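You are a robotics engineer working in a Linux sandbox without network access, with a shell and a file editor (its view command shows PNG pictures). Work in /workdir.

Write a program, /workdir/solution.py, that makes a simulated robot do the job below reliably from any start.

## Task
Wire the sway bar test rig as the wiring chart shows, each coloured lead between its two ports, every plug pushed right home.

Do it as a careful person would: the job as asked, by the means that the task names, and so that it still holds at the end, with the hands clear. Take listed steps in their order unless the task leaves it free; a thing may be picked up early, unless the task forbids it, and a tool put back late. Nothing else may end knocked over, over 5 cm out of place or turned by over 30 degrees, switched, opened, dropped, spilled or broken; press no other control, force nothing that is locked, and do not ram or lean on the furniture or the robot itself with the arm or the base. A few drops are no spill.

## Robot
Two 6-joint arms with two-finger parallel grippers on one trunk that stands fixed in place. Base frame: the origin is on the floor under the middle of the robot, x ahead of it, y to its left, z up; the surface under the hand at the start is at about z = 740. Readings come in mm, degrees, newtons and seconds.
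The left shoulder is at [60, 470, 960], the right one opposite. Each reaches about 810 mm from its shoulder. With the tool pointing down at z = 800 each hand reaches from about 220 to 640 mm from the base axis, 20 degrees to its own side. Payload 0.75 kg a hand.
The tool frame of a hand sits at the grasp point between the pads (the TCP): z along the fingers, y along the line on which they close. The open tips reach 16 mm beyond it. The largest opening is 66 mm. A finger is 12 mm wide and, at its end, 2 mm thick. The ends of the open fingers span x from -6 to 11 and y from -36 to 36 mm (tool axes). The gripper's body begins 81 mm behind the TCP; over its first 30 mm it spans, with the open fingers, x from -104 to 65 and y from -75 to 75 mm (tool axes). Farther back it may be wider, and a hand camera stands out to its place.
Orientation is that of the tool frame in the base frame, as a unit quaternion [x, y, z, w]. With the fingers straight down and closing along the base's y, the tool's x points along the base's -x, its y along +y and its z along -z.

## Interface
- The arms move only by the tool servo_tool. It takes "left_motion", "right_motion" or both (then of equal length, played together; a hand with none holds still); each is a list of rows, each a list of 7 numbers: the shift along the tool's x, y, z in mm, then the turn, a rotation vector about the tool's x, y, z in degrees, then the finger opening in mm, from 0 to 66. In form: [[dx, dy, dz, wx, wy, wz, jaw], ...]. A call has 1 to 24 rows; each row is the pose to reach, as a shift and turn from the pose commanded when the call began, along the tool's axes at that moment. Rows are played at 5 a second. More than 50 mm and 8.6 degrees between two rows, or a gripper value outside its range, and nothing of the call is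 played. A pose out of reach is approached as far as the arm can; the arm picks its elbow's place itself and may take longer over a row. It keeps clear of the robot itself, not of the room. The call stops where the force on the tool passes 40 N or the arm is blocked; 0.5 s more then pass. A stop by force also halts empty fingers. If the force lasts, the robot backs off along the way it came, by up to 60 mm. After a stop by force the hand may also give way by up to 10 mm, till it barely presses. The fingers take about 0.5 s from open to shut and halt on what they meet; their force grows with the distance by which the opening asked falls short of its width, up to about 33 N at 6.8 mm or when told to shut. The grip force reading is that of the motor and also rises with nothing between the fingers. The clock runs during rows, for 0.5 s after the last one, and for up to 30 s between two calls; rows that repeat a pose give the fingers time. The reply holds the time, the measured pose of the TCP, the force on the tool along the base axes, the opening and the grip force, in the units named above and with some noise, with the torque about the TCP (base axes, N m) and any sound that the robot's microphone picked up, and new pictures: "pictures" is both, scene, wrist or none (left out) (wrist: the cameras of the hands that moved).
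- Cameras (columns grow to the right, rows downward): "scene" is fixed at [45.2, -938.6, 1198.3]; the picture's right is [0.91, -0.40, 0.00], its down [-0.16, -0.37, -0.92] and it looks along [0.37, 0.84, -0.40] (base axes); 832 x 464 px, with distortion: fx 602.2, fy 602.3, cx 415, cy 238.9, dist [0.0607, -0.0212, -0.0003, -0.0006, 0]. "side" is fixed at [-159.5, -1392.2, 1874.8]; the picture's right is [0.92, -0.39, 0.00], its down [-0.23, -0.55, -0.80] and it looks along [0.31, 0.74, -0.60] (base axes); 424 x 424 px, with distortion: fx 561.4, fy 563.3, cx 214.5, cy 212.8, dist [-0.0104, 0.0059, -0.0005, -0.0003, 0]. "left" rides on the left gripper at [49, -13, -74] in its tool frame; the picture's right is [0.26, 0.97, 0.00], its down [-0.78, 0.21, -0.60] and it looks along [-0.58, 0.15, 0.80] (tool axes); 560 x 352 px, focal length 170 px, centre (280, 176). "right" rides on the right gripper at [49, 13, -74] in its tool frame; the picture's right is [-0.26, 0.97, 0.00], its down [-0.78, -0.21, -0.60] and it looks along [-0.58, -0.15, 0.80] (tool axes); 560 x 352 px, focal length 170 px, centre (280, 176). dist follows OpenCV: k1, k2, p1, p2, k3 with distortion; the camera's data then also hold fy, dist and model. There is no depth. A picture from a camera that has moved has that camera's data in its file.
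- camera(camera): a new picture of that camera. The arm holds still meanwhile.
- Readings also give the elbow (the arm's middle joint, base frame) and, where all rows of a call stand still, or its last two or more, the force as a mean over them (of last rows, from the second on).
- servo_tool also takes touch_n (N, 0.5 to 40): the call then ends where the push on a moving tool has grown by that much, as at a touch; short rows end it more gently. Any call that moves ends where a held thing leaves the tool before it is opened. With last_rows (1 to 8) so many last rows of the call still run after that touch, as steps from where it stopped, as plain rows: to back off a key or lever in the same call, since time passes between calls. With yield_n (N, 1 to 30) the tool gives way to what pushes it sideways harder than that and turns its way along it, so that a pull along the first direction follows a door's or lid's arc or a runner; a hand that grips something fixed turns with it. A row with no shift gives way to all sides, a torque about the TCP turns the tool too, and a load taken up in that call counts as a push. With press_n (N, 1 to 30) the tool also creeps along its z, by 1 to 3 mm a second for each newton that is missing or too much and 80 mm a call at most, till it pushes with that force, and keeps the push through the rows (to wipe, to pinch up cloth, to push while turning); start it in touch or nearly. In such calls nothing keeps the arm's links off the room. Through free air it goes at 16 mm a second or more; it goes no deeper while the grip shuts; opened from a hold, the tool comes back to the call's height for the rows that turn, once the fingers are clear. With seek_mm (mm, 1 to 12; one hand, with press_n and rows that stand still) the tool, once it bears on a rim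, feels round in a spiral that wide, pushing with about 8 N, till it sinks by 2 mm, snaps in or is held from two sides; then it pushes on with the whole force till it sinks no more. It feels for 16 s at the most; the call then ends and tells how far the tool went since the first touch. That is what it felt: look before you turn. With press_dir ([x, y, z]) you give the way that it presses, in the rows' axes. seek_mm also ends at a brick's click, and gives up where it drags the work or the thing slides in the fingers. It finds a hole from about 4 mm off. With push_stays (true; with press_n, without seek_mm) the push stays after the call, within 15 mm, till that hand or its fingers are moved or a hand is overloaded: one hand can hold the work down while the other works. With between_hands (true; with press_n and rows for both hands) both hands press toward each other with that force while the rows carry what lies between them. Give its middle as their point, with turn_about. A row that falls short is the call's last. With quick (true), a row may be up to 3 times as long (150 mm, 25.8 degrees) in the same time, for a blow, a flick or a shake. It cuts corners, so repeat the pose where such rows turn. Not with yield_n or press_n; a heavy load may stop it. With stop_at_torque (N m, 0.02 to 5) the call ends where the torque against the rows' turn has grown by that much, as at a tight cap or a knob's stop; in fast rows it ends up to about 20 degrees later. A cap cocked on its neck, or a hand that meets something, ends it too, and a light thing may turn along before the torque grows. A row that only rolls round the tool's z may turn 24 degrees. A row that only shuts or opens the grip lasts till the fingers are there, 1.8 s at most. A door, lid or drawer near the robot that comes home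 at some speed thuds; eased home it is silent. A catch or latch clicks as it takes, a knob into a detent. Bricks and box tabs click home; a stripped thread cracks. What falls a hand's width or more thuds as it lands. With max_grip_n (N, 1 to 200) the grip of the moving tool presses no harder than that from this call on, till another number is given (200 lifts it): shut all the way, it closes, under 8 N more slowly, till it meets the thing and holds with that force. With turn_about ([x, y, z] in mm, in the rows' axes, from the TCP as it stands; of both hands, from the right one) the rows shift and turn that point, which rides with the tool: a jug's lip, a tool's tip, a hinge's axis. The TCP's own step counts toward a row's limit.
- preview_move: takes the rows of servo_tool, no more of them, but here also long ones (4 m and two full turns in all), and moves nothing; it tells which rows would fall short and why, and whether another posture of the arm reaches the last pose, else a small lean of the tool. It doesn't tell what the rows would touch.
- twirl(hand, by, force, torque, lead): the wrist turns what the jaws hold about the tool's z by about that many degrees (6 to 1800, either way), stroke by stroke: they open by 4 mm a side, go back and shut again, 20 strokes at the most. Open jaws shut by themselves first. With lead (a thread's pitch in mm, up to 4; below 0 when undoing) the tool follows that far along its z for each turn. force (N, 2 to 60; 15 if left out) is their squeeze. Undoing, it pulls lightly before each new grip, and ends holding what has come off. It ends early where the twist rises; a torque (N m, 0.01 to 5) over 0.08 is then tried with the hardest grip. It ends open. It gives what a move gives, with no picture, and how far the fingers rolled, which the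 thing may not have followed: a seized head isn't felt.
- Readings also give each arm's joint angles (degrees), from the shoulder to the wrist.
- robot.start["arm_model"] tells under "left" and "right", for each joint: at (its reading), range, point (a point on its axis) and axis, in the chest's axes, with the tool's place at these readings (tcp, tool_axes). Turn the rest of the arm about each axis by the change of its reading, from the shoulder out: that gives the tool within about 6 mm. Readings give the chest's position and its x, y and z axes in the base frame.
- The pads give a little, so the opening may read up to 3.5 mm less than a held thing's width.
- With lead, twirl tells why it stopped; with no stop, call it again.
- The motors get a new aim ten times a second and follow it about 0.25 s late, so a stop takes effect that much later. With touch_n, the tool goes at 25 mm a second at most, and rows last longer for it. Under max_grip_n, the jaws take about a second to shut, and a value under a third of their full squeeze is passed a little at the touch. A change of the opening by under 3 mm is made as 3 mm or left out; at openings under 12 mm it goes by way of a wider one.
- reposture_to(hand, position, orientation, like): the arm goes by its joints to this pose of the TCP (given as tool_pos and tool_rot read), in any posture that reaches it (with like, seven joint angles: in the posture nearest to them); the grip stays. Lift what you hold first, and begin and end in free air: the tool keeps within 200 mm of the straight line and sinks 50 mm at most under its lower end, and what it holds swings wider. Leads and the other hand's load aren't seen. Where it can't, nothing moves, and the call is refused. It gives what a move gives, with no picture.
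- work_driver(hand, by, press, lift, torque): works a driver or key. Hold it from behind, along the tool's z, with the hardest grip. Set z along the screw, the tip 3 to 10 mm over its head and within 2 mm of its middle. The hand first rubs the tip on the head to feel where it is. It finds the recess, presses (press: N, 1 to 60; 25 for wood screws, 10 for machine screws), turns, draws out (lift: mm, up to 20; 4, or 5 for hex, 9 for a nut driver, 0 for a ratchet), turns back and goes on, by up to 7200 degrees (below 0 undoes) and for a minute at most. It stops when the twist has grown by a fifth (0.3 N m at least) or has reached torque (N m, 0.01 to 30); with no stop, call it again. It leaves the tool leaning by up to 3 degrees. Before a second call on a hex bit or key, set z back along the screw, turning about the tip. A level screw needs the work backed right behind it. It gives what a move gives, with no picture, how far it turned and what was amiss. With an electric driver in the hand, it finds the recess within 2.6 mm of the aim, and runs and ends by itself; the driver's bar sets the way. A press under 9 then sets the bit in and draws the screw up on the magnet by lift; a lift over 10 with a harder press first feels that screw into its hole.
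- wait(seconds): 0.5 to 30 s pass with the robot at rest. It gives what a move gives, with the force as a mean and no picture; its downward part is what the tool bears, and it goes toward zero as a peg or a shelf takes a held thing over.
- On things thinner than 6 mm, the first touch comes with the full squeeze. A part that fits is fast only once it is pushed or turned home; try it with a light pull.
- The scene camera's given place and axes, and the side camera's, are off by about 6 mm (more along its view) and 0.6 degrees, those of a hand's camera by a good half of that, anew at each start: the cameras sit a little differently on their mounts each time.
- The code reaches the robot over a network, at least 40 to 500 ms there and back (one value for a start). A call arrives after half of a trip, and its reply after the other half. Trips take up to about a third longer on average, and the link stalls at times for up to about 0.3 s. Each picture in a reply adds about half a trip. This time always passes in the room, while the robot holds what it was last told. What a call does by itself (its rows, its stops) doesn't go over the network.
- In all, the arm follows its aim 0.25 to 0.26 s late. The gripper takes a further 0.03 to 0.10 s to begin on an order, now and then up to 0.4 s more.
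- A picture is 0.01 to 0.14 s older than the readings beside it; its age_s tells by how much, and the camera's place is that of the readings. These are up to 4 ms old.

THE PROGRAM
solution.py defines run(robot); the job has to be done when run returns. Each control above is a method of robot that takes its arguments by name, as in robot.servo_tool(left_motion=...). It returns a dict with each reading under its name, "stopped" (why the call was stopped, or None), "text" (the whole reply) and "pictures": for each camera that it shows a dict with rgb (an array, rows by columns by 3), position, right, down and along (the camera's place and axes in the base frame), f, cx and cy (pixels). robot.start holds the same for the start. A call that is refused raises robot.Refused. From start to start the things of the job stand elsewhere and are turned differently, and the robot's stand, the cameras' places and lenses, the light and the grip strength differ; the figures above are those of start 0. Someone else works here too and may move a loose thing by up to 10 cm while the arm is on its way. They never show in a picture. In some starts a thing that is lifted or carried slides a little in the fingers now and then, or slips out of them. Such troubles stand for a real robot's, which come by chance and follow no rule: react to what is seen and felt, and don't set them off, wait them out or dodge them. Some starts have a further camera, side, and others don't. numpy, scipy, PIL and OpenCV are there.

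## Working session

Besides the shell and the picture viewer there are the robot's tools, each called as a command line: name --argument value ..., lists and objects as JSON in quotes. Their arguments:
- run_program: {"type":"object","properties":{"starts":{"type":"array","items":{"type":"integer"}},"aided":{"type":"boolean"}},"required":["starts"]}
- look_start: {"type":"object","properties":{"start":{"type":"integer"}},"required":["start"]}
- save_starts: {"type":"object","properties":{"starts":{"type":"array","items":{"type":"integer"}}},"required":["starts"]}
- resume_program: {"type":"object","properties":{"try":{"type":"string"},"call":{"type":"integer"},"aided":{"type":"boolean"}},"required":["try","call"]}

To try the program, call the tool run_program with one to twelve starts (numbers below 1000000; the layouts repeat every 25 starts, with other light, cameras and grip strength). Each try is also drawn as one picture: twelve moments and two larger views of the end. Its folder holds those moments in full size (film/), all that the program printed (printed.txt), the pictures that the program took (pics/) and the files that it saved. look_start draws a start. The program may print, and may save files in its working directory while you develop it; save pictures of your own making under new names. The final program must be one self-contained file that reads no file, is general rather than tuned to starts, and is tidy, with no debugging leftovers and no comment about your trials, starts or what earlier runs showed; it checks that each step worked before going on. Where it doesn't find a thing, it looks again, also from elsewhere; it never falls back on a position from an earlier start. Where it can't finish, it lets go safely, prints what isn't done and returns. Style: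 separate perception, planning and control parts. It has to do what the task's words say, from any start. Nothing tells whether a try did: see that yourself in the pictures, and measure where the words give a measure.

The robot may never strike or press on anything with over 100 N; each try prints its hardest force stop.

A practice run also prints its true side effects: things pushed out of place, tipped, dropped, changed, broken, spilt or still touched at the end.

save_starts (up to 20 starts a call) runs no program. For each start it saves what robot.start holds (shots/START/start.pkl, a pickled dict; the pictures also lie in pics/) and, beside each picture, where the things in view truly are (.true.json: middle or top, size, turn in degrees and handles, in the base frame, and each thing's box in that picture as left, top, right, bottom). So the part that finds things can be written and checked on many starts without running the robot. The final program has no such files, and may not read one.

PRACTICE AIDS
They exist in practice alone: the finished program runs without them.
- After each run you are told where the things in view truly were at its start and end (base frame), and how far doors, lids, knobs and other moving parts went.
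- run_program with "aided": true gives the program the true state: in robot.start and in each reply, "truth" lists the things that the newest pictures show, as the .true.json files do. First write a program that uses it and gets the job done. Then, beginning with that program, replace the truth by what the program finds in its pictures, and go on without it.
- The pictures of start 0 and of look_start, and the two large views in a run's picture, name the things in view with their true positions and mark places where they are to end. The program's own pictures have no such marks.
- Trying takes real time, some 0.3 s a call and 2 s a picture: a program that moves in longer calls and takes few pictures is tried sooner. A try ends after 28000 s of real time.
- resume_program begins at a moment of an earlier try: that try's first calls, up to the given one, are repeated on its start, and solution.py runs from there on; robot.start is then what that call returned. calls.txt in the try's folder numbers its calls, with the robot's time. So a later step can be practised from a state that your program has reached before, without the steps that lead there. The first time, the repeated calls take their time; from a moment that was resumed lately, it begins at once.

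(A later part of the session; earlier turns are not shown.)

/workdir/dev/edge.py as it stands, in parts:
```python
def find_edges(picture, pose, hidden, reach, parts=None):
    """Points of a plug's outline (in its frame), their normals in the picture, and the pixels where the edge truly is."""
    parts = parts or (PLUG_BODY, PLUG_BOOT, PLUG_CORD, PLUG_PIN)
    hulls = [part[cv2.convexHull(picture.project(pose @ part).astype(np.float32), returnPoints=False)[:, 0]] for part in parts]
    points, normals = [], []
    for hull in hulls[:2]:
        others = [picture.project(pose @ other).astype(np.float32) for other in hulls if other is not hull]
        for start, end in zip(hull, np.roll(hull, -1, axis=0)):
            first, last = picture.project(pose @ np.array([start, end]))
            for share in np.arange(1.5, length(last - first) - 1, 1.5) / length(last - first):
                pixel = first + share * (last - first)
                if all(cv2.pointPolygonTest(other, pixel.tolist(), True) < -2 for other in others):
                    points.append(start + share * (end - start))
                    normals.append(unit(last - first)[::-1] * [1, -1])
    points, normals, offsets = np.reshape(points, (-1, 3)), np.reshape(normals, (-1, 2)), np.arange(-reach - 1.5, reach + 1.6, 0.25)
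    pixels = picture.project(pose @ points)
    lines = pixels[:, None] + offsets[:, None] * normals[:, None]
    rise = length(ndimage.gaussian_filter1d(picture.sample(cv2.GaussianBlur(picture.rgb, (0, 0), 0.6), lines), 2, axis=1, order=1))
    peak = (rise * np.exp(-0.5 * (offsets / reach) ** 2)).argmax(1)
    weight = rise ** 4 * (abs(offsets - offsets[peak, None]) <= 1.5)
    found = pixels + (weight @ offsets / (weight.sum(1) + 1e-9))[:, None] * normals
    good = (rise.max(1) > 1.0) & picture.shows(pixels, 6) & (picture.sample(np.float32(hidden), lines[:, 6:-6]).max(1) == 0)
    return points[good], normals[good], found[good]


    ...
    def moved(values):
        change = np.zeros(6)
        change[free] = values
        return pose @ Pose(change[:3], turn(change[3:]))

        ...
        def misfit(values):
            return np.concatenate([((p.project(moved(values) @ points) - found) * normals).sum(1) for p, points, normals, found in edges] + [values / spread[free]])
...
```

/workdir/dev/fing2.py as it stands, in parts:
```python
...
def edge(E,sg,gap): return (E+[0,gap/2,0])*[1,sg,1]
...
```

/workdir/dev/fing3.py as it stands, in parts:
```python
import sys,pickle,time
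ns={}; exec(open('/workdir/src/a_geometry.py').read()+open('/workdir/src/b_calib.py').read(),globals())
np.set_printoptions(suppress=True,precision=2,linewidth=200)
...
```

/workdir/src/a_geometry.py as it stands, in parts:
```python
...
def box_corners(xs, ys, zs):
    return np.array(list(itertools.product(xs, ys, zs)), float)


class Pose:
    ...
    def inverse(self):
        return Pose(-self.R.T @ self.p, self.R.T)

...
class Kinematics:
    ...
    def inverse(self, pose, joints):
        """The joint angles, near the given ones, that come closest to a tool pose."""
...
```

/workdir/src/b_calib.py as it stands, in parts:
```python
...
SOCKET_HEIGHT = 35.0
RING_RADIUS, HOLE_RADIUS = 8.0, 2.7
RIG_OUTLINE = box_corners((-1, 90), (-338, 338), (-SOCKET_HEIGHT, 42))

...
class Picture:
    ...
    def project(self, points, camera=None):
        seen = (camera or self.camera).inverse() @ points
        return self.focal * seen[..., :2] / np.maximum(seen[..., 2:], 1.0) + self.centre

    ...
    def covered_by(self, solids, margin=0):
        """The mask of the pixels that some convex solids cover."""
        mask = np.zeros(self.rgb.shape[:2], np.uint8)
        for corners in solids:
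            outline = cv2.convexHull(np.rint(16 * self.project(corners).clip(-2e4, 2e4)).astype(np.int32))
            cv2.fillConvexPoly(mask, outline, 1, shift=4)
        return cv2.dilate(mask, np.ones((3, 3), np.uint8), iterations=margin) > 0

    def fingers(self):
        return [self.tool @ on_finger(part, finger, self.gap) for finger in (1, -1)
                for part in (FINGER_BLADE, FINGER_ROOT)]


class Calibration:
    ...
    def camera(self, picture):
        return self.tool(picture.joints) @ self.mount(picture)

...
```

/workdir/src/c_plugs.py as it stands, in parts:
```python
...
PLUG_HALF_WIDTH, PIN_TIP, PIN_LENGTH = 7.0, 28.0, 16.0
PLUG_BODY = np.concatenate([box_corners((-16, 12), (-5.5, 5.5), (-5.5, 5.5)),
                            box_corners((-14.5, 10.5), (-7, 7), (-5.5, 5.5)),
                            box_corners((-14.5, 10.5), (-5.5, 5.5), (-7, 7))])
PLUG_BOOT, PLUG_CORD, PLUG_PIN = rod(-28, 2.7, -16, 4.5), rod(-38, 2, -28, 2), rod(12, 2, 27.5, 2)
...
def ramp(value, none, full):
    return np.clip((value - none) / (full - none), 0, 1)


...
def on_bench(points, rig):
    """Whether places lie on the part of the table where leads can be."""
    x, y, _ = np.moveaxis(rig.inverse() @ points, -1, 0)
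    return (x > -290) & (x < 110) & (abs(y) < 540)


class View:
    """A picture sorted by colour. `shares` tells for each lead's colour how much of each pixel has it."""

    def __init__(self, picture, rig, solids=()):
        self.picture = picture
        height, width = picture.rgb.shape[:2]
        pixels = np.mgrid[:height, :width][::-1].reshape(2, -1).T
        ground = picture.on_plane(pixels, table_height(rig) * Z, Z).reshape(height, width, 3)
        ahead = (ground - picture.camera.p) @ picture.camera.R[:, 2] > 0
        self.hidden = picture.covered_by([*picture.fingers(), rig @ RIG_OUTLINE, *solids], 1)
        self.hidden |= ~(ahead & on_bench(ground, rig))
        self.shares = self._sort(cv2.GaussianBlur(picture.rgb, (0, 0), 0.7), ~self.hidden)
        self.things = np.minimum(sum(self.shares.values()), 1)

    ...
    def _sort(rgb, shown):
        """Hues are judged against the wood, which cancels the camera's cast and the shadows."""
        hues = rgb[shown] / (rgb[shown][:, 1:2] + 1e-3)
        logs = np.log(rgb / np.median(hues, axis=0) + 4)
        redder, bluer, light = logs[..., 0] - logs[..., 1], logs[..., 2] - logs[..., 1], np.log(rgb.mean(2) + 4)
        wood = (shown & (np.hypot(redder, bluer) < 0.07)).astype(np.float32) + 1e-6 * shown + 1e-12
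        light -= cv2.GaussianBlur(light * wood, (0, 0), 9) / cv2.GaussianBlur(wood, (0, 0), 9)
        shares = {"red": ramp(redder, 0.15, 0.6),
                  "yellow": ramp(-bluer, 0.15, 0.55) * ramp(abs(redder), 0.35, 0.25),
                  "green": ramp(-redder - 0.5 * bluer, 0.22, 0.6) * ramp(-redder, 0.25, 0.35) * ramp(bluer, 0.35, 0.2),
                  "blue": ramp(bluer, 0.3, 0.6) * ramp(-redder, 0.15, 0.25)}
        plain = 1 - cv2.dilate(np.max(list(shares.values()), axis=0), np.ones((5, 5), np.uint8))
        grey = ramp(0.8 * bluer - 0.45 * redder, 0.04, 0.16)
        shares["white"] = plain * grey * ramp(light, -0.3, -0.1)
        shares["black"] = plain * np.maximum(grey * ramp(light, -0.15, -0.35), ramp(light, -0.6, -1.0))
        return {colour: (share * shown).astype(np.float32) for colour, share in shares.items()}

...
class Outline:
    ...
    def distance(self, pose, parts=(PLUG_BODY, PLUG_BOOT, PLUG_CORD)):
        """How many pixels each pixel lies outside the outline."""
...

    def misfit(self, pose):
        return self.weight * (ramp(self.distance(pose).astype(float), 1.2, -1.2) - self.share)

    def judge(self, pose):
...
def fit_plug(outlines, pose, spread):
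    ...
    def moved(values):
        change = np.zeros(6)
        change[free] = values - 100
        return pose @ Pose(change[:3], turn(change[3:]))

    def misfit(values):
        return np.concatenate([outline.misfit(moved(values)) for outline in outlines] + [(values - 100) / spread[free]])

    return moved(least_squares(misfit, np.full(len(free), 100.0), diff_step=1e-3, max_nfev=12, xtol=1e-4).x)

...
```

View /workdir/pics/a.png

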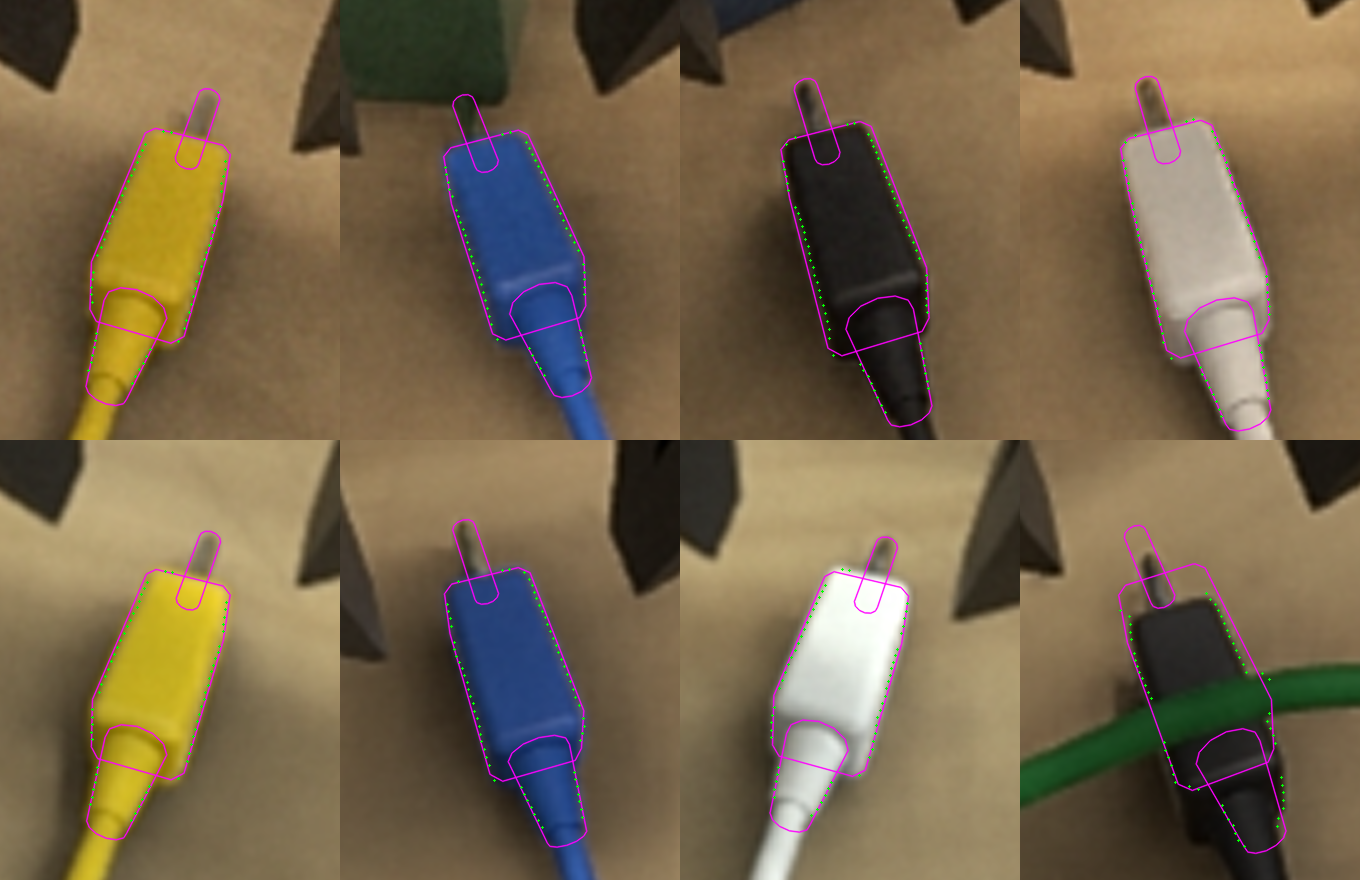

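```bash
cd /workdir; python3 - <<'EOF'
s=open('src/c_plugs.py').read()
s=s.replace('''        ahead = (ground - picture.camera.p) @ picture.camera.R[:, 2] > 0
        self.hidden = picture.covered_by([*picture.fingers(), rig @ RIG_OUTLINE, *solids], 1)
        self.hidden |= ~(ahead & on_bench(ground, rig))
''','''        ahead = (ground - picture.camera.p) @ picture.camera.R[:, 2] > 0
        self.hidden = picture.covered_by([*picture.fingers(), *solids], 1)
        self.hidden |= ~(ahead & on_bench(ground, rig)) | behind_rig(ground, picture.camera.p, rig)
''')
s=s.replace('''class View:''','''def behind_rig(points, eye, rig):
    """Whether the rig's boxes hide some places from an eye."""
    points, eye = rig.inverse() @ points, rig.inverse() @ eye
    shares = (RIG_BOUNDS - eye) / (points - eye + 1e-9)[..., None, :]
    enter, leave = shares.min(-2).max(-1), shares.max(-2).min(-1)
    return (enter < leave) & (leave > 0) & (enter < 1)


class View:''')
s=s.replace('''        wood = (shown & (np.hypot(redder, bluer) < 0.07)).astype(np.float32) + 1e-6 * shown + 1e-12
        light -= cv2.GaussianBlur(light * wood, (0, 0), 9) / cv2.GaussianBlur(wood, (0, 0), 9)
''','''        wood = shown & (np.hypot(redder, bluer) < 0.07) & (light > np.median(light[shown]) - 0.8)
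        weight = wood.astype(np.float32) + 1e-4
        light -= cv2.GaussianBlur(np.where(wood, light, np.median(light[shown])) * weight, (0, 0), 11) / cv2.GaussianBlur(weight, (0, 0), 11)
''')
s=s.replace('''    def misfit(self, pose):
        return self.weight * (ramp(self.distance(pose).astype(float), 1.2, -1.2) - self.share)
''','''    def misfit(self, pose, bleed=0.0):
        """`bleed` is by how many pixels the colour spreads beyond the plug."""
        return self.weight * (ramp(self.distance(pose).astype(float) - bleed, 1.2, -1.2) - self.share)
''')
s=s.replace('''        change[free] = values - 100
''','''        change[free] = values[:-1] - 100
''')
s=s.replace('''        return np.concatenate([outline.misfit(moved(values)) for outline in outlines] + [(values - 100) / spread[free]])

    return moved(least_squares(misfit, np.full(len(free), 100.0), diff_step=1e-3, max_nfev=12, xtol=1e-4).x)''','''        misfits = [outline.misfit(moved(values), values[-1] - 100) for outline in outlines]
        return np.concatenate(misfits + [(values - 100) / np.r_[spread[free], 1]])

    return moved(least_squares(misfit, np.full(len(free) + 1, 100.0), diff_step=1e-3, max_nfev=12, xtol=1e-4).x)''')
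s=s.replace('''PLUG_BODY = np.concatenate([box_corners((-16, 12), (-5.5, 5.5), (-5.5, 5.5)),
                            box_corners((-14.5, 10.5), (-7, 7), (-5.5, 5.5)),
                            box_corners((-14.5, 10.5), (-5.5, 5.5), (-7, 7))])''','''PLUG_BODY = np.concatenate([box_corners((-16, 12), (-5.3, 5.3), (-5.3, 5.3)),
                            box_corners((-14.5, 10.5), (-6.8, 6.8), (-5.3, 5.3)),
                            box_corners((-14.5, 10.5), (-5.3, 5.3), (-6.8, 6.8))])''')
open('src/c_plugs.py','w').write(s)
s=open('src/b_calib.py').read()
s=s.replace("RIG_OUTLINE = box_corners((-1, 90), (-338, 338), (-SOCKET_HEIGHT, 42))","RIG_BOUNDS = np.array([(-1.5, -338, -SOCKET_HEIGHT - 1), (90, 338, 42)])")
s=s.replace('''        for corners in solids:
            outline = cv2.convexHull(np.rint(16 * self.project(corners).clip(-2e4, 2e4)).astype(np.int32))
            cv2.fillConvexPoly(mask, outline, 1, shift=4)''','''        for corners in solids:
            if ((corners - self.camera.p) @ self.camera.R[:, 2] > 1).all():
                outline = cv2.convexHull(np.rint(16 * self.project(corners).clip(-2e4, 2e4)).astype(np.int32))
                cv2.fillConvexPoly(mask, outline, 1, shift=4)''')
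open('src/b_calib.py','w').write(s)
s=open('dev/edge.py').read()
s=s.replace("for other in hulls if other is not hull]","for other in hulls[:3] if other is not hull]").replace("cv2.GaussianBlur(picture.rgb, (0, 0), 0.6)","cv2.GaussianBlur(picture.rgb**2.2/150**1.2/2, (0, 0), 0.6)").replace("rise.max(1) > 1.0","rise.max(1) > .3")
open('dev/edge.py','w').write(s)
EOF
cd dev; python3 f1.py | cut -c1-175
```

```text
0 yellow edge-mask [ 1.67 -0.01] hover-near [1.06 0.71] 3d [ 3.38  0.72 -4.71] -10.3 | res front 0.20 rear 0.20 sides 0.38 boot 0.35 rms 0.42 n 66
0    red edge-mask [ 1.27 -0.07] hover-near [ 0.43 -0.12] 3d [ 3.1   0.29 -3.25] 2.2 | res front 0.17 rear -0.15 sides 0.37 boot 1.00 rms 0.63 n 68
0  green edge-mask [ 1.53 -0.02] hover-near [-0.5  -1.05] 3d [ 3.25 -0.82 -3.52] -1.7 | res front 0.07 rear -0.24 sides 0.38 boot 0.77 rms 0.53 n 68
0   blue edge-mask [ 1.05 -0.17] hover-near [ 0.17 -0.4 ] 3d [ 4.91 -1.32 -5.41] -19.8 | res front 0.08 rear 0.01 sides 0.63 boot 0.86 rms 0.70 n 64
0  black edge-mask [ 1.07 -0.19] hover-near [-0.05  0.05] 3d [-0.    0.   -0.14] -3.0 | res front -0.25 rear -0.31 sides 0.43 boot -0.19 rms 0.50 n 73
0  white edge-mask [1.12 0.07] hover-near [ 0.27 -0.76] 3d [ 0.4  -0.14 -0.51] -1.0 | res front 0.00 rear -0.29 sides 0.02 boot 0.14 rms 0.26 n 74
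4 yellow edge-mask [ 2.46 -0.19] hover-near [-0.1  -0.08] 3d [ 1.22  0.17 -1.86] -3.3 | res front 0.03 rear -0.07 sides 0.40 boot 0.46 rms 0.51 n 64
4    red edge-mask [ 1.81 -0.31] hover-near [-0.93  0.01] 3d [ 4.18  0.76 -5.63] -18.8 | res front 0.14 rear 0.27 sides 0.46 boot 0.72 rms 0.52 n 66
4   blue edge-mask [ 1.22 -0.9 ] hover-near [-0.14  0.43] 3d [ 4.83 -0.69 -7.12] -6.9 | res front 0.10 rear 0.00 sides 1.08 boot 0.69 rms 0.91 n 68
4  green edge-mask [ 1.63 -0.  ] hover-near [-0.15 -0.71] 3d [ 1.99 -0.6  -3.26] -16.4 | res front 0.11 rear -0.38 sides 0.16 boot 0.48 rms 0.42 n 72
4  white edge-mask [1.2  0.16] hover-near [0.35 0.13] 3d [ 0.24  0.11 -0.16] 0.1 | res front -0.03 rear -0.33 sides 0.44 boot 0.16 rms 0.48 n 61
4  black edge-mask [ 0.91 -0.73] hover-near [-1.19  0.41] 3d [0.26 0.11 0.93] 5.3 | res front 0.06 rear -0.05 sides 0.57 boot -0.30 rms 0.88 n 59
7    red edge-mask [ 1.58 -0.31] hover-near [ 0.14 -0.09] 3d [ 2.93  0.36 -3.8 ] -6.9 | res front 0.16 rear 0.16 sides 0.10 boot 0.73 rms 0.51 n 68
7  green edge-mask [ 1.56 -0.07] hover-near [-0.82 -1.31] 3d [ 4.76 -1.68 -6.19] -22.2 | res front 0.04 rear -0.16 sides 0.55 boot 0.66 rms 0.58 n 68
7   blue edge-mask [ 0.94 -0.57] hover-near [-0.24 -0.5 ] 3d [ 6.99 -1.8  -9.94] -21.3 | res front 0.26 rear 0.14 sides 1.09 boot 1.01 rms 0.99 n 70
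7  black edge-mask [ 0.91 -0.15] hover-near [0.04 0.03] 3d [ 0.76 -0.16 -1.3 ] -7.8 | res front -0.30 rear -0.49 sides 0.66 boot -0.22 rms 0.63 n 72
7  white edge-mask [ 1.26 -0.03] hover-near [ 0.   -0.39] 3d [ 1.5  -0.38 -2.49] -11.1 | res front 0.01 rear -0.33 sides 0.31 boot 0.11 rms 0.37 n 74
9 yellow edge-mask [ 2.08 -0.26] hover-near [-0.36  0.04] 3d [ 1.2   0.23 -2.01] -6.5 | res front 0.03 rear -0.39 sides 0.37 boot 0.30 rms 0.38 n 73
9  green edge-mask [ 1.36 -0.11] hover-near [-0.34 -1.19] 3d [ 3.75 -1.34 -6.15] -18.4 | res front 0.02 rear -0.19 sides 0.55 boot 0.63 rms 0.69 n 77
9   blue edge-mask [ 1.16 -0.29] hover-near [-0.35  0.02] 3d [ 4.34 -1.04 -6.35] -2.7 | res front 0.19 rear -0.33 sides 0.61 boot 0.51 rms 0.67 n 76
9    red edge-mask [ 1.28 -0.43] hover-near [0.08 0.47] 3d [ 3.46  0.49 -3.8 ] -1.3 | res front 0.18 rear -0.14 sides 0.34 boot 0.82 rms 0.60 n 71
9  white edge-mask [0.95 0.13] hover-near [ 0.21 -0.19] 3d [ 0.39 -0.03 -0.37] -0.6 | res front 0.04 rear -0.29 sides 0.31 boot 0.25 rms 0.51 n 75
9  black edge-mask [ 0.98 -0.11] hover-near [0.53 0.18] 3d [ 0.31 -0.01 -0.45] -3.3 | res front -0.25 rear -0.40 sides 0.42 boot -0.25 rms 0.50 n 77
```

```bash
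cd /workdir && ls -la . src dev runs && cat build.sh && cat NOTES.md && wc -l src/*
```

```text
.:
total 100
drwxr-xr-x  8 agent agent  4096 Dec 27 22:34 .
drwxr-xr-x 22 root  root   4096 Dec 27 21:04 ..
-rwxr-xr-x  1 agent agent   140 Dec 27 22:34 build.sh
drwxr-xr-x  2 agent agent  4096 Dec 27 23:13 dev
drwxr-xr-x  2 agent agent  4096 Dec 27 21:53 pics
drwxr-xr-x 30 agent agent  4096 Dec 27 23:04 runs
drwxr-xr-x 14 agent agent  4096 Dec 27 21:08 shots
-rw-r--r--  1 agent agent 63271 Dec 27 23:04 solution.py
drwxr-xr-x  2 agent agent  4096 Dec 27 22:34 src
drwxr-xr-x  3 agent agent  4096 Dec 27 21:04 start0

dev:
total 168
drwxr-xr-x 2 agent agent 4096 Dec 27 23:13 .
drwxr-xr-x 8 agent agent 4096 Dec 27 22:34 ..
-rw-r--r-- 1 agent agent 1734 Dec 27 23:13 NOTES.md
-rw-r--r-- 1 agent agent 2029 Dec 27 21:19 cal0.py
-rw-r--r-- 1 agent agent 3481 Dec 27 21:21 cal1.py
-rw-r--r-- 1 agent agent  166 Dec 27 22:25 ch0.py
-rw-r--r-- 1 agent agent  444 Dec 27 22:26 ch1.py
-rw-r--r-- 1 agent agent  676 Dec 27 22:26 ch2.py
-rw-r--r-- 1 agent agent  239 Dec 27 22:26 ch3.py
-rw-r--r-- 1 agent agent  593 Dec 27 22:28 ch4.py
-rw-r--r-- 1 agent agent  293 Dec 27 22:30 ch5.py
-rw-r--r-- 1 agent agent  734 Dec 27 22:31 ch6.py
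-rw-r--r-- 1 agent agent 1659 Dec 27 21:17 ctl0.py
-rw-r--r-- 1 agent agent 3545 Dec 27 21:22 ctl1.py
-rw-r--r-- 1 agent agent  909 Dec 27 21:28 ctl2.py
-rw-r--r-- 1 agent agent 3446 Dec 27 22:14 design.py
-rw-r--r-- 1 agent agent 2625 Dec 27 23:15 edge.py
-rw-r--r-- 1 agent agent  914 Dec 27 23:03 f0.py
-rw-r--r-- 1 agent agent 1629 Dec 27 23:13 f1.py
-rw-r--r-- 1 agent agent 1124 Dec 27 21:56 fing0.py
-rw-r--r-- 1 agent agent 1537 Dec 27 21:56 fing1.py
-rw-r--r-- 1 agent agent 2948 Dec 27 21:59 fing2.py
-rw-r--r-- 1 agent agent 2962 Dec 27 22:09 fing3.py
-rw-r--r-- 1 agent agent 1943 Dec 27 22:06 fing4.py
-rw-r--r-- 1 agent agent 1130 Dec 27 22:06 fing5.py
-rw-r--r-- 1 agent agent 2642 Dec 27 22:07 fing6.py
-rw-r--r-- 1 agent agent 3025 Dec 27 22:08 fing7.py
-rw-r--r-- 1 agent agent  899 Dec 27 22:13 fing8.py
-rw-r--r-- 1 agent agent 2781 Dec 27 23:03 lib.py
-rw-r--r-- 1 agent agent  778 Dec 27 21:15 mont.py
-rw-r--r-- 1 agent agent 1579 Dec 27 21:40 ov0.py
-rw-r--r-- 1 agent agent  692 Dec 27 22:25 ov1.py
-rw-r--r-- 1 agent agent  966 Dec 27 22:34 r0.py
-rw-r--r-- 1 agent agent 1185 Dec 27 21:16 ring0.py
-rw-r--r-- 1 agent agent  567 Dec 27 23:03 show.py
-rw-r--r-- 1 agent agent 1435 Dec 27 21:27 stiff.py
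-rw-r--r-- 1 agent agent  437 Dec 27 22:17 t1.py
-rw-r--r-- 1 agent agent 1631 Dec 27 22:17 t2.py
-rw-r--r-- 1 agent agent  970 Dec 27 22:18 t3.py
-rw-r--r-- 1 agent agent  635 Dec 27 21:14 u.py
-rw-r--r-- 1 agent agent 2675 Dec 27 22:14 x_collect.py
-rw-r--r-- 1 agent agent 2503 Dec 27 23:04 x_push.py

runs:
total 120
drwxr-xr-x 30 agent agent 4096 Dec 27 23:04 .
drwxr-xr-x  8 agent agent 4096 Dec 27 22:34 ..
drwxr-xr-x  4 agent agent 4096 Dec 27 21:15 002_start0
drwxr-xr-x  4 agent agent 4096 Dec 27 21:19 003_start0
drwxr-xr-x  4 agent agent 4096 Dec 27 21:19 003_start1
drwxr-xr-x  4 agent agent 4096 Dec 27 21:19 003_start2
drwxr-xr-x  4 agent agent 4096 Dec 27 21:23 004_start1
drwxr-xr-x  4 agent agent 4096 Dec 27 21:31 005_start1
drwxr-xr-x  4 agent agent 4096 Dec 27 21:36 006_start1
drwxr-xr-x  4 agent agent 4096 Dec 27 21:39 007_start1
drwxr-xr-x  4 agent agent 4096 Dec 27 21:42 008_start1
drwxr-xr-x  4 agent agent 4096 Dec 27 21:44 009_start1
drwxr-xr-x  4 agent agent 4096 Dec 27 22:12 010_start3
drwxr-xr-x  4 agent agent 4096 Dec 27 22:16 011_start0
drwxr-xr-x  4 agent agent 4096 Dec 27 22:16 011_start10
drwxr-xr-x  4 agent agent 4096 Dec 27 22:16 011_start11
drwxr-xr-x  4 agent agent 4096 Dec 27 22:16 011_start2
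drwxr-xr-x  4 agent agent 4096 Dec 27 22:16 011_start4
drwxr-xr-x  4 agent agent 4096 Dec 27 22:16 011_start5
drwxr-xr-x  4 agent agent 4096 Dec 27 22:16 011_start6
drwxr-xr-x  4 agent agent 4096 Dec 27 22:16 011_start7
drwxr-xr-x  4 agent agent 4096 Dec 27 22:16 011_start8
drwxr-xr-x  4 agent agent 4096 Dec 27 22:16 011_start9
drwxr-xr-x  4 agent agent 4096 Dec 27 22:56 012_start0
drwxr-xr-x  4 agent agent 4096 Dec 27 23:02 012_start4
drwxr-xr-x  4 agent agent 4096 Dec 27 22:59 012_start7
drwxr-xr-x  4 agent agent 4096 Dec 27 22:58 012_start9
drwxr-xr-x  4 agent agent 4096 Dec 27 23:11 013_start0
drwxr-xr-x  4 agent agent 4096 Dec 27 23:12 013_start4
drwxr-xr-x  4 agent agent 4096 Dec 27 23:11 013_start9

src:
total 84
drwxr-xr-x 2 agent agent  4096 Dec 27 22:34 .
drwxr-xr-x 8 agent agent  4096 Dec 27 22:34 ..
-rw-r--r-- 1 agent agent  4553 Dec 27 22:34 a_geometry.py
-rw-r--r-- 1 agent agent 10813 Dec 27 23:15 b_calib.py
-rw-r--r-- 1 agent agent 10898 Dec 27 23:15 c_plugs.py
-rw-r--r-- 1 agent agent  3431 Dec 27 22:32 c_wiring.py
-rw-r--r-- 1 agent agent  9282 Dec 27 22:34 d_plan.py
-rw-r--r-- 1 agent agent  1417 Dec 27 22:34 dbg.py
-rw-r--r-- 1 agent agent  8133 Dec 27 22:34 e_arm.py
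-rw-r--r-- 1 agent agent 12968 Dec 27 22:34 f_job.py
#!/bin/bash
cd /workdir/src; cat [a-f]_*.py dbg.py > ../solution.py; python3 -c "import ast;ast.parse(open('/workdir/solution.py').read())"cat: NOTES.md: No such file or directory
```

```bash
cd /workdir && cat src/a_geometry.py src/b_calib.py
```

```text
"""Wires the sway bar test rig as its chart shows.

The file has five parts: geometry, perception, planning, control, and the job that joins them.
Lengths are in mm, angles in degrees and forces in N; places are in the base frame unless noted.
"""
import itertools
from collections import Counter
from dataclasses import dataclass, field

import cv2
import numpy as np
from scipy import ndimage
from scipy.optimize import least_squares
from scipy.spatial.transform import Rotation

# ======================================================================================
# Geometry
# ======================================================================================

X, Y, Z = np.eye(3)
SIDES = {"left": 1, "right": -1}
REAL_JOINTS = [0, 1, 3, 4, 5, 6]


def turn(vector):
    """The rotation matrix of a rotation vector."""
    return cv2.Rodrigues(np.radians(np.asarray(vector, float)))[0]


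def turn_vector(matrix):
    """The rotation vector of a rotation matrix."""
    return Rotation.from_matrix(matrix).as_rotvec(degrees=True)


def length(vector):
    return np.linalg.norm(vector, axis=-1)


def unit(vector):
    return vector / np.maximum(length(vector), 1e-9)[..., None]


def box_corners(xs, ys, zs):
    return np.array(list(itertools.product(xs, ys, zs)), float)


class Pose:
    """A place and its axes. `a @ b` carries a pose or points b from a's frame into a's parent's."""

    def __init__(self, p=(0, 0, 0), R=np.eye(3)):
        self.p, self.R = np.array(p, float), R

    def __matmul__(self, other):
        if isinstance(other, Pose):
            return Pose(self.R @ other.p + self.p, self.R @ other.R)
        return np.asarray(other, float) @ self.R.T + self.p

    def inverse(self):
        return Pose(-self.R.T @ self.p, self.R.T)

    def shifted(self, shift):
        return Pose(self.p + shift, self.R)

    def toward(self, other, share):
        """The pose that lies this share of the way to another."""
        return Pose(self.p + share * (other.p - self.p), self.R @ turn(share * turn_vector(self.R.T @ other.R)))

    @property
    def heading(self):
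        return np.degrees(np.arctan2(self.R[1, 0], self.R[0, 0]))

    @property
    def pitch(self):
        return np.degrees(np.arcsin(np.clip(self.R[2, 0], -1, 1)))


def lying(place, heading, pitch=0.0):
    """The pose whose x axis has this heading and rises by this pitch."""
    return Pose(place, turn(heading * Z) @ turn(-pitch * Y))


def hand_pose(place, heading=0.0, tilt=20.0, roll=0.0):
    """A tool pose with the fingers down, their tips tilted forward and rolled about the heading."""
    return Pose(place, turn(heading * Z) @ turn(roll * X) @ turn(-tilt * Y) @ np.diag([-1.0, 1.0, -1.0]))


class Kinematics:
    """One arm's chain of joints."""

    def __init__(self, model, chest):
        self.points = chest @ np.array(model["point"])[REAL_JOINTS]
        self.axes = unit(np.array(model["axis"])[REAL_JOINTS] @ chest.R.T)
        self.rest = np.array(model["at"])[REAL_JOINTS]
        self.limits = np.array(model["range"])[REAL_JOINTS]
        self.tool = chest @ Pose(model["tcp"], Rotation.from_matrix(np.transpose(model["tool_axes"])).as_matrix())

    def _chain(self, joints):
        moved, axes, points = Pose(), [], []
        for axis, point, angle in zip(self.axes, self.points, joints - self.rest):
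            axes.append(moved.R @ axis)
            points.append(moved @ point)
            R = turn(axis * angle)
            moved = moved @ Pose(point - R @ point, R)
        return moved @ self.tool, np.array(axes), np.array(points)

    def forward(self, joints):
        return self._chain(joints)[0]

    def inverse(self, pose, joints):
        """The joint angles, near the given ones, that come closest to a tool pose."""
        joints = np.array(joints, float)
        for _ in range(40):
            tool, axes, points = self._chain(joints)
            error = np.r_[pose.p - tool.p, 3 * turn_vector(pose.R @ tool.R.T)]
            if abs(error).max() < 0.01:
                break
            jacobian = np.c_[np.radians(np.cross(axes, tool.p - points)), 3 * axes].T
            change = np.linalg.solve(jacobian.T @ jacobian + 0.01 * np.eye(6), jacobian.T @ error)
            joints += change * min(1, 15 / max(abs(change).max(), 1e-9))
        return joints

    def torques(self, joints, force, place):
        """The joint torques (N m) with which the tool exerts a force at a place."""
        _, axes, points = self._chain(joints)
        return np.cross(axes, place - points) @ force / 1000


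# ======================================================================================
# Perception: pictures, the rig, and how the arms and their cameras truly sit
# ======================================================================================

# The rig's frame lies in the middle of its row of sockets, with x pointing into the boxes.
SOCKET_Y = 300.0 - np.array([0, 45, 125, 170, 215, 260, 340, 385, 430, 475, 555, 600])
SOCKETS = SOCKET_Y[:, None] * Y
SOCKET_HEIGHT = 35.0
RING_RADIUS, HOLE_RADIUS = 8.0, 2.7
RIG_BOUNDS = np.array([(-1.5, -338, -SOCKET_HEIGHT - 1), (90, 338, 42)])

# A finger in the tool frame, with y counted outward from its pad: two convex parts, and two straight edges.
FINGER_BLADE = np.array([[-3, 0.5, 16], [-3, 2.5, 16], [8, 0.5, 16], [8, 2.7, 16],
                         [-28, 7.5, -54], [-20, 26, -40], [20, 5, -39], [18.5, 26, -38]])
FINGER_ROOT = np.array([[20, 5, -39], [19.5, 26, -38], [26, 6, -44], [26, 28, -44], [28, 7, -52], [28, 30, -52],
                        [-28, 7.5, -54], [-25, 30, -54], [-22, 8, -81], [19, 8, -81], [22, 42, -81], [-22, 42, -81]])
FINGER_EDGES = np.array([[[-4.8, 1.1, 10], [-26.7, 7.3, -50]], [[9.0, 4.7, 11], [17.8, 23.0, -32]]])


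def on_finger(points, finger, gap):
    """Points of a finger (+1 or -1) in the tool frame, at this opening."""
    return (points + gap / 2 * Y) * [1, finger, 1]


class Picture:
    """A hand camera's picture. `camera` is where it was taken from: x right, y down, z along."""

    def __init__(self, data, tool, joints, gap):
        self.rgb = np.asarray(data["rgb"], np.float32)
        self.focal, self.centre = data["f"], np.array([data["cx"], data["cy"]]) - 0.5
        self.joints, self.gap, self.tool = joints, gap, tool
        self.camera = Pose(data["position"], np.transpose([data["right"], data["down"], data["along"]]))
        self.given_mount = tool.inverse() @ self.camera

    def project(self, points, camera=None):
        seen = (camera or self.camera).inverse() @ points
        return self.focal * seen[..., :2] / np.maximum(seen[..., 2:], 1.0) + self.centre

    def sample(self, image, pixels):
        pixels = pixels.astype(np.float32)
        return cv2.remap(image, pixels[..., 0], pixels[..., 1], cv2.INTER_LINEAR)

    def on_plane(self, pixels, point, normal):
        """Where the rays through some pixels meet a plane."""
        rays = np.c_[(pixels - self.centre) / self.focal, np.ones(len(pixels))] @ self.camera.R.T
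        return self.camera.p + rays * ((point - self.camera.p) @ normal / (rays @ normal))[:, None]

    def shows(self, pixels, margin=0):
        size = np.array(self.rgb.shape[1::-1])
        return ((pixels >= margin) & (pixels <= size - 1 - margin)).all(-1)

    def covered_by(self, solids, margin=0):
        """The mask of the pixels that some convex solids cover."""
        mask = np.zeros(self.rgb.shape[:2], np.uint8)
        for corners in solids:
            if ((corners - self.camera.p) @ self.camera.R[:, 2] > 1).all():
                outline = cv2.convexHull(np.rint(16 * self.project(corners).clip(-2e4, 2e4)).astype(np.int32))
                cv2.fillConvexPoly(mask, outline, 1, shift=4)
        return cv2.dilate(mask, np.ones((3, 3), np.uint8), iterations=margin) > 0

    def fingers(self):
        return [self.tool @ on_finger(part, finger, self.gap) for finger in (1, -1)
                for part in (FINGER_BLADE, FINGER_ROOT)]


class Calibration:
    """An arm's joint offsets (6), the turn (3) and shift (3) of its camera's mount, and the lean of its stand (2)."""

    SPREAD = np.array([3.0] * 6 + [0.4] * 3 + [3.0] * 3 + [0.4] * 2)

    def __init__(self, kinematics, values=0 * SPREAD):
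        self.kinematics, self.values = kinematics, values
        shoulder = kinematics.points[1]
        self.stand = Pose(shoulder, turn([*values[12:], 0])) @ Pose(-shoulder)

    def tool(self, joints):
        """Where the tool truly is at these joint readings."""
        return self.stand @ self.kinematics.forward(joints + self.values[:6])

    def joints(self, tool, near):
        """The joint readings at which the tool truly is at this pose."""
        return self.kinematics.inverse(self.stand.inverse() @ tool, near + self.values[:6]) - self.values[:6]

    def mount(self, picture):
        given = picture.given_mount
        return Pose(given.p + self.values[9:12], turn(self.values[6:9]) @ given.R)

    def camera(self, picture):
        return self.tool(picture.joints) @ self.mount(picture)

    def place(self, picture):
        """Gives a picture the true poses of its tool and camera."""
        picture.tool, picture.camera = self.tool(picture.joints), self.camera(picture)
        return picture


def peak_offset(before, peak, after):
    return 0.5 * (before - after) / min(before - 2 * peak + after, -1e-9)


def find_rings(picture, rig, middle=0.0, reach=(480, 80), least=0.72):
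    """The pixels of the white socket rings in a part of the rig's face."""
    step, half = 0.7, 17
    radius = np.hypot(*np.mgrid[-half:half + 1, -half:half + 1]) * step
    ring = np.clip((RING_RADIUS - radius) / step + 0.5, 0, 1) * np.clip((radius - HOLE_RADIUS) / step + 0.5, 0, 1)
    ring = cv2.GaussianBlur(ring.astype(np.float32), (0, 0), 0.9 / step)
    zs, ys = np.mgrid[-reach[1]:reach[1]:step, middle - reach[0]:middle + reach[0]:step]
    face = picture.sample(picture.rgb.min(2), picture.project(rig @ np.dstack([0 * ys, ys, zs])))
    score = cv2.matchTemplate(face, ring, cv2.TM_CCOEFF_NORMED)
    found = []
    for i, j in np.argwhere((score == ndimage.maximum_filter(score, 15)) & (score > least)):
        inner = 0 < i < score.shape[0] - 1 and 0 < j < score.shape[1] - 1
        if inner and face[i:i + 2 * half, j:j + 2 * half].std() > 6:
            found.append([0, ys[0, j + half] + step * peak_offset(*score[i, j - 1:j + 2]),
                          zs[i + half, 0] + step * peak_offset(*score[i - 1:i + 2, j])])
    pixels = picture.project(rig @ np.reshape(found, (-1, 3)))
    pixels = pixels[picture.shows(pixels, 8)]
    columns, rows = np.rint(pixels).astype(int).T
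    return pixels[~picture.covered_by(picture.fingers(), 6)[rows, columns]]


def name_rings_by_pattern(picture, pixels, rig):
    """Pairs (socket, pixel), from the uneven spacing of the sockets; none where that is in doubt."""
    if len(pixels) < 5:
        return []
    first, second = np.array(list(itertools.permutations(range(len(pixels)), 2))).T
    upper, lower = np.array(list(itertools.combinations(range(12), 2))).T
    scores = {}
    for swing in np.arange(-9, 10, 3):
        face = rig @ Pose(R=turn(swing * Z))
        local = face.inverse() @ picture.on_plane(pixels, face.p, face.R[:, 0])
        rings = local[:, 1] + 1j * local[:, 2]
        scale = (rings[second] - rings[first])[:, None] / (SOCKET_Y[lower] - SOCKET_Y[upper])
        for pair, span in np.argwhere(abs(scale - 1) < 0.35):
            along = (rings - rings[first[pair]]) / scale[pair, span] + SOCKET_Y[upper[span]]
            distance = abs(along[:, None] - SOCKET_Y)
            near = np.flatnonzero(distance.min(1) < 4)
            naming = tuple(zip(distance.argmin(1)[near], near))
            shift = abs(rings[near] - along[near]).mean()
            score = (1 - (distance.min(1)[near] / 4) ** 2).sum() - (shift / 120) ** 2
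            scores[naming] = max(score, scores.get(naming, score))
    best = max(scores, key=scores.get, default=())
    rival = max((score for naming, score in scores.items() if not set(naming) & set(best)), default=0)
    return [(socket, pixels[i]) for socket, i in best] if len(best) >= 5 and scores[best] > rival + 0.5 else []


def name_rings_by_place(picture, pixels, rig, tolerance):
    """Pairs (socket, pixel) of the rings that lie where a socket is expected."""
    distance = length(picture.on_plane(pixels, rig.p, rig.R[:, 0])[:, None] - rig @ SOCKETS)
    return [(row.argmin(), pixel) for row, pixel in zip(distance, pixels) if row.min() < tolerance]


def find_finger_edges(pictures):
    """Triples (finger, edge, pixels) along the fingers' outlines, which stay sharp in the pictures' mean."""
    picture, grey = pictures[0], np.mean([p.rgb.mean(2) for p in pictures], axis=0)
    shares, offsets = np.linspace(0, 1, 30), np.arange(-30, 30.1, 0.5)
    steps = np.arange(len(offsets))
    lines = np.rint(steps[:, None, None] + (steps - steps[:, None])[..., None] * shares).astype(int)
    found = []
    for finger, edge in itertools.product((1, -1), FINGER_EDGES):
        start, end, inside = picture.project(on_finger(np.r_[edge, [[0, 8, -15]]], finger, picture.gap),
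                                             picture.given_mount)
        normal = unit(end - start)[::-1] * [1, -1]
        normal *= np.sign((start - inside) @ normal)
        pixels = start + shares[:, None] * (end - start)
        profile = picture.sample(grey, pixels[:, None] + offsets[:, None] * normal)
        rise = np.maximum(ndimage.gaussian_filter1d(profile, 2.5, axis=1, order=1), 1e-3)
        support = np.sqrt(rise)[np.arange(len(shares)), lines].sum(-1)
        line = lines[np.unravel_index(support.argmax(), support.shape)]
        weight = rise ** 3 * (abs(steps - line[:, None]) <= 4)
        found.append((finger, edge, pixels + (weight @ offsets / weight.sum(1))[:, None] * normal))
    return found


def adjust(calibrations, rig, sightings, edges):
    """Fits both arms' calibrations and the rig's pose to what was seen.

    sightings: triples (side, picture, named rings); edges: for each side, a picture and its finger edges.
    """
    def unpack(values):
        fitted = {side: Calibration(calibrations[side].kinematics, part)
                  for side, part in zip(SIDES, np.split(values[4:], 2))}
        return fitted, lying(values[:3], values[3])

    def misfit(values):
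        fitted, pose = unpack(values)
        parts = [values[4:] / np.tile(Calibration.SPREAD, 2), [(values[2] - rig.p[2]) / 2]]
        for side, picture, named in sightings:
            expected = picture.project(pose @ SOCKETS[[socket for socket, _ in named]], fitted[side].camera(picture))
            parts.append((expected - [pixel for _, pixel in named]).ravel() / 0.2)
        for side, (picture, found) in edges.items():
            for finger, edge, pixels in found:
                start, end = picture.project(on_finger(edge, finger, picture.gap), fitted[side].mount(picture))
                parts.append((pixels[::3] - start) @ (unit(end - start)[::-1] * [1, -1]) / 0.6)
        return np.concatenate(parts)

    values = np.concatenate([rig.p, [rig.heading]] + [calibrations[side].values for side in SIDES])
    for loss in ("soft_l1", "cauchy"):
        values = least_squares(misfit, values, loss=loss, f_scale=2, max_nfev=25, ftol=1e-4).x
    return unpack(values)
```

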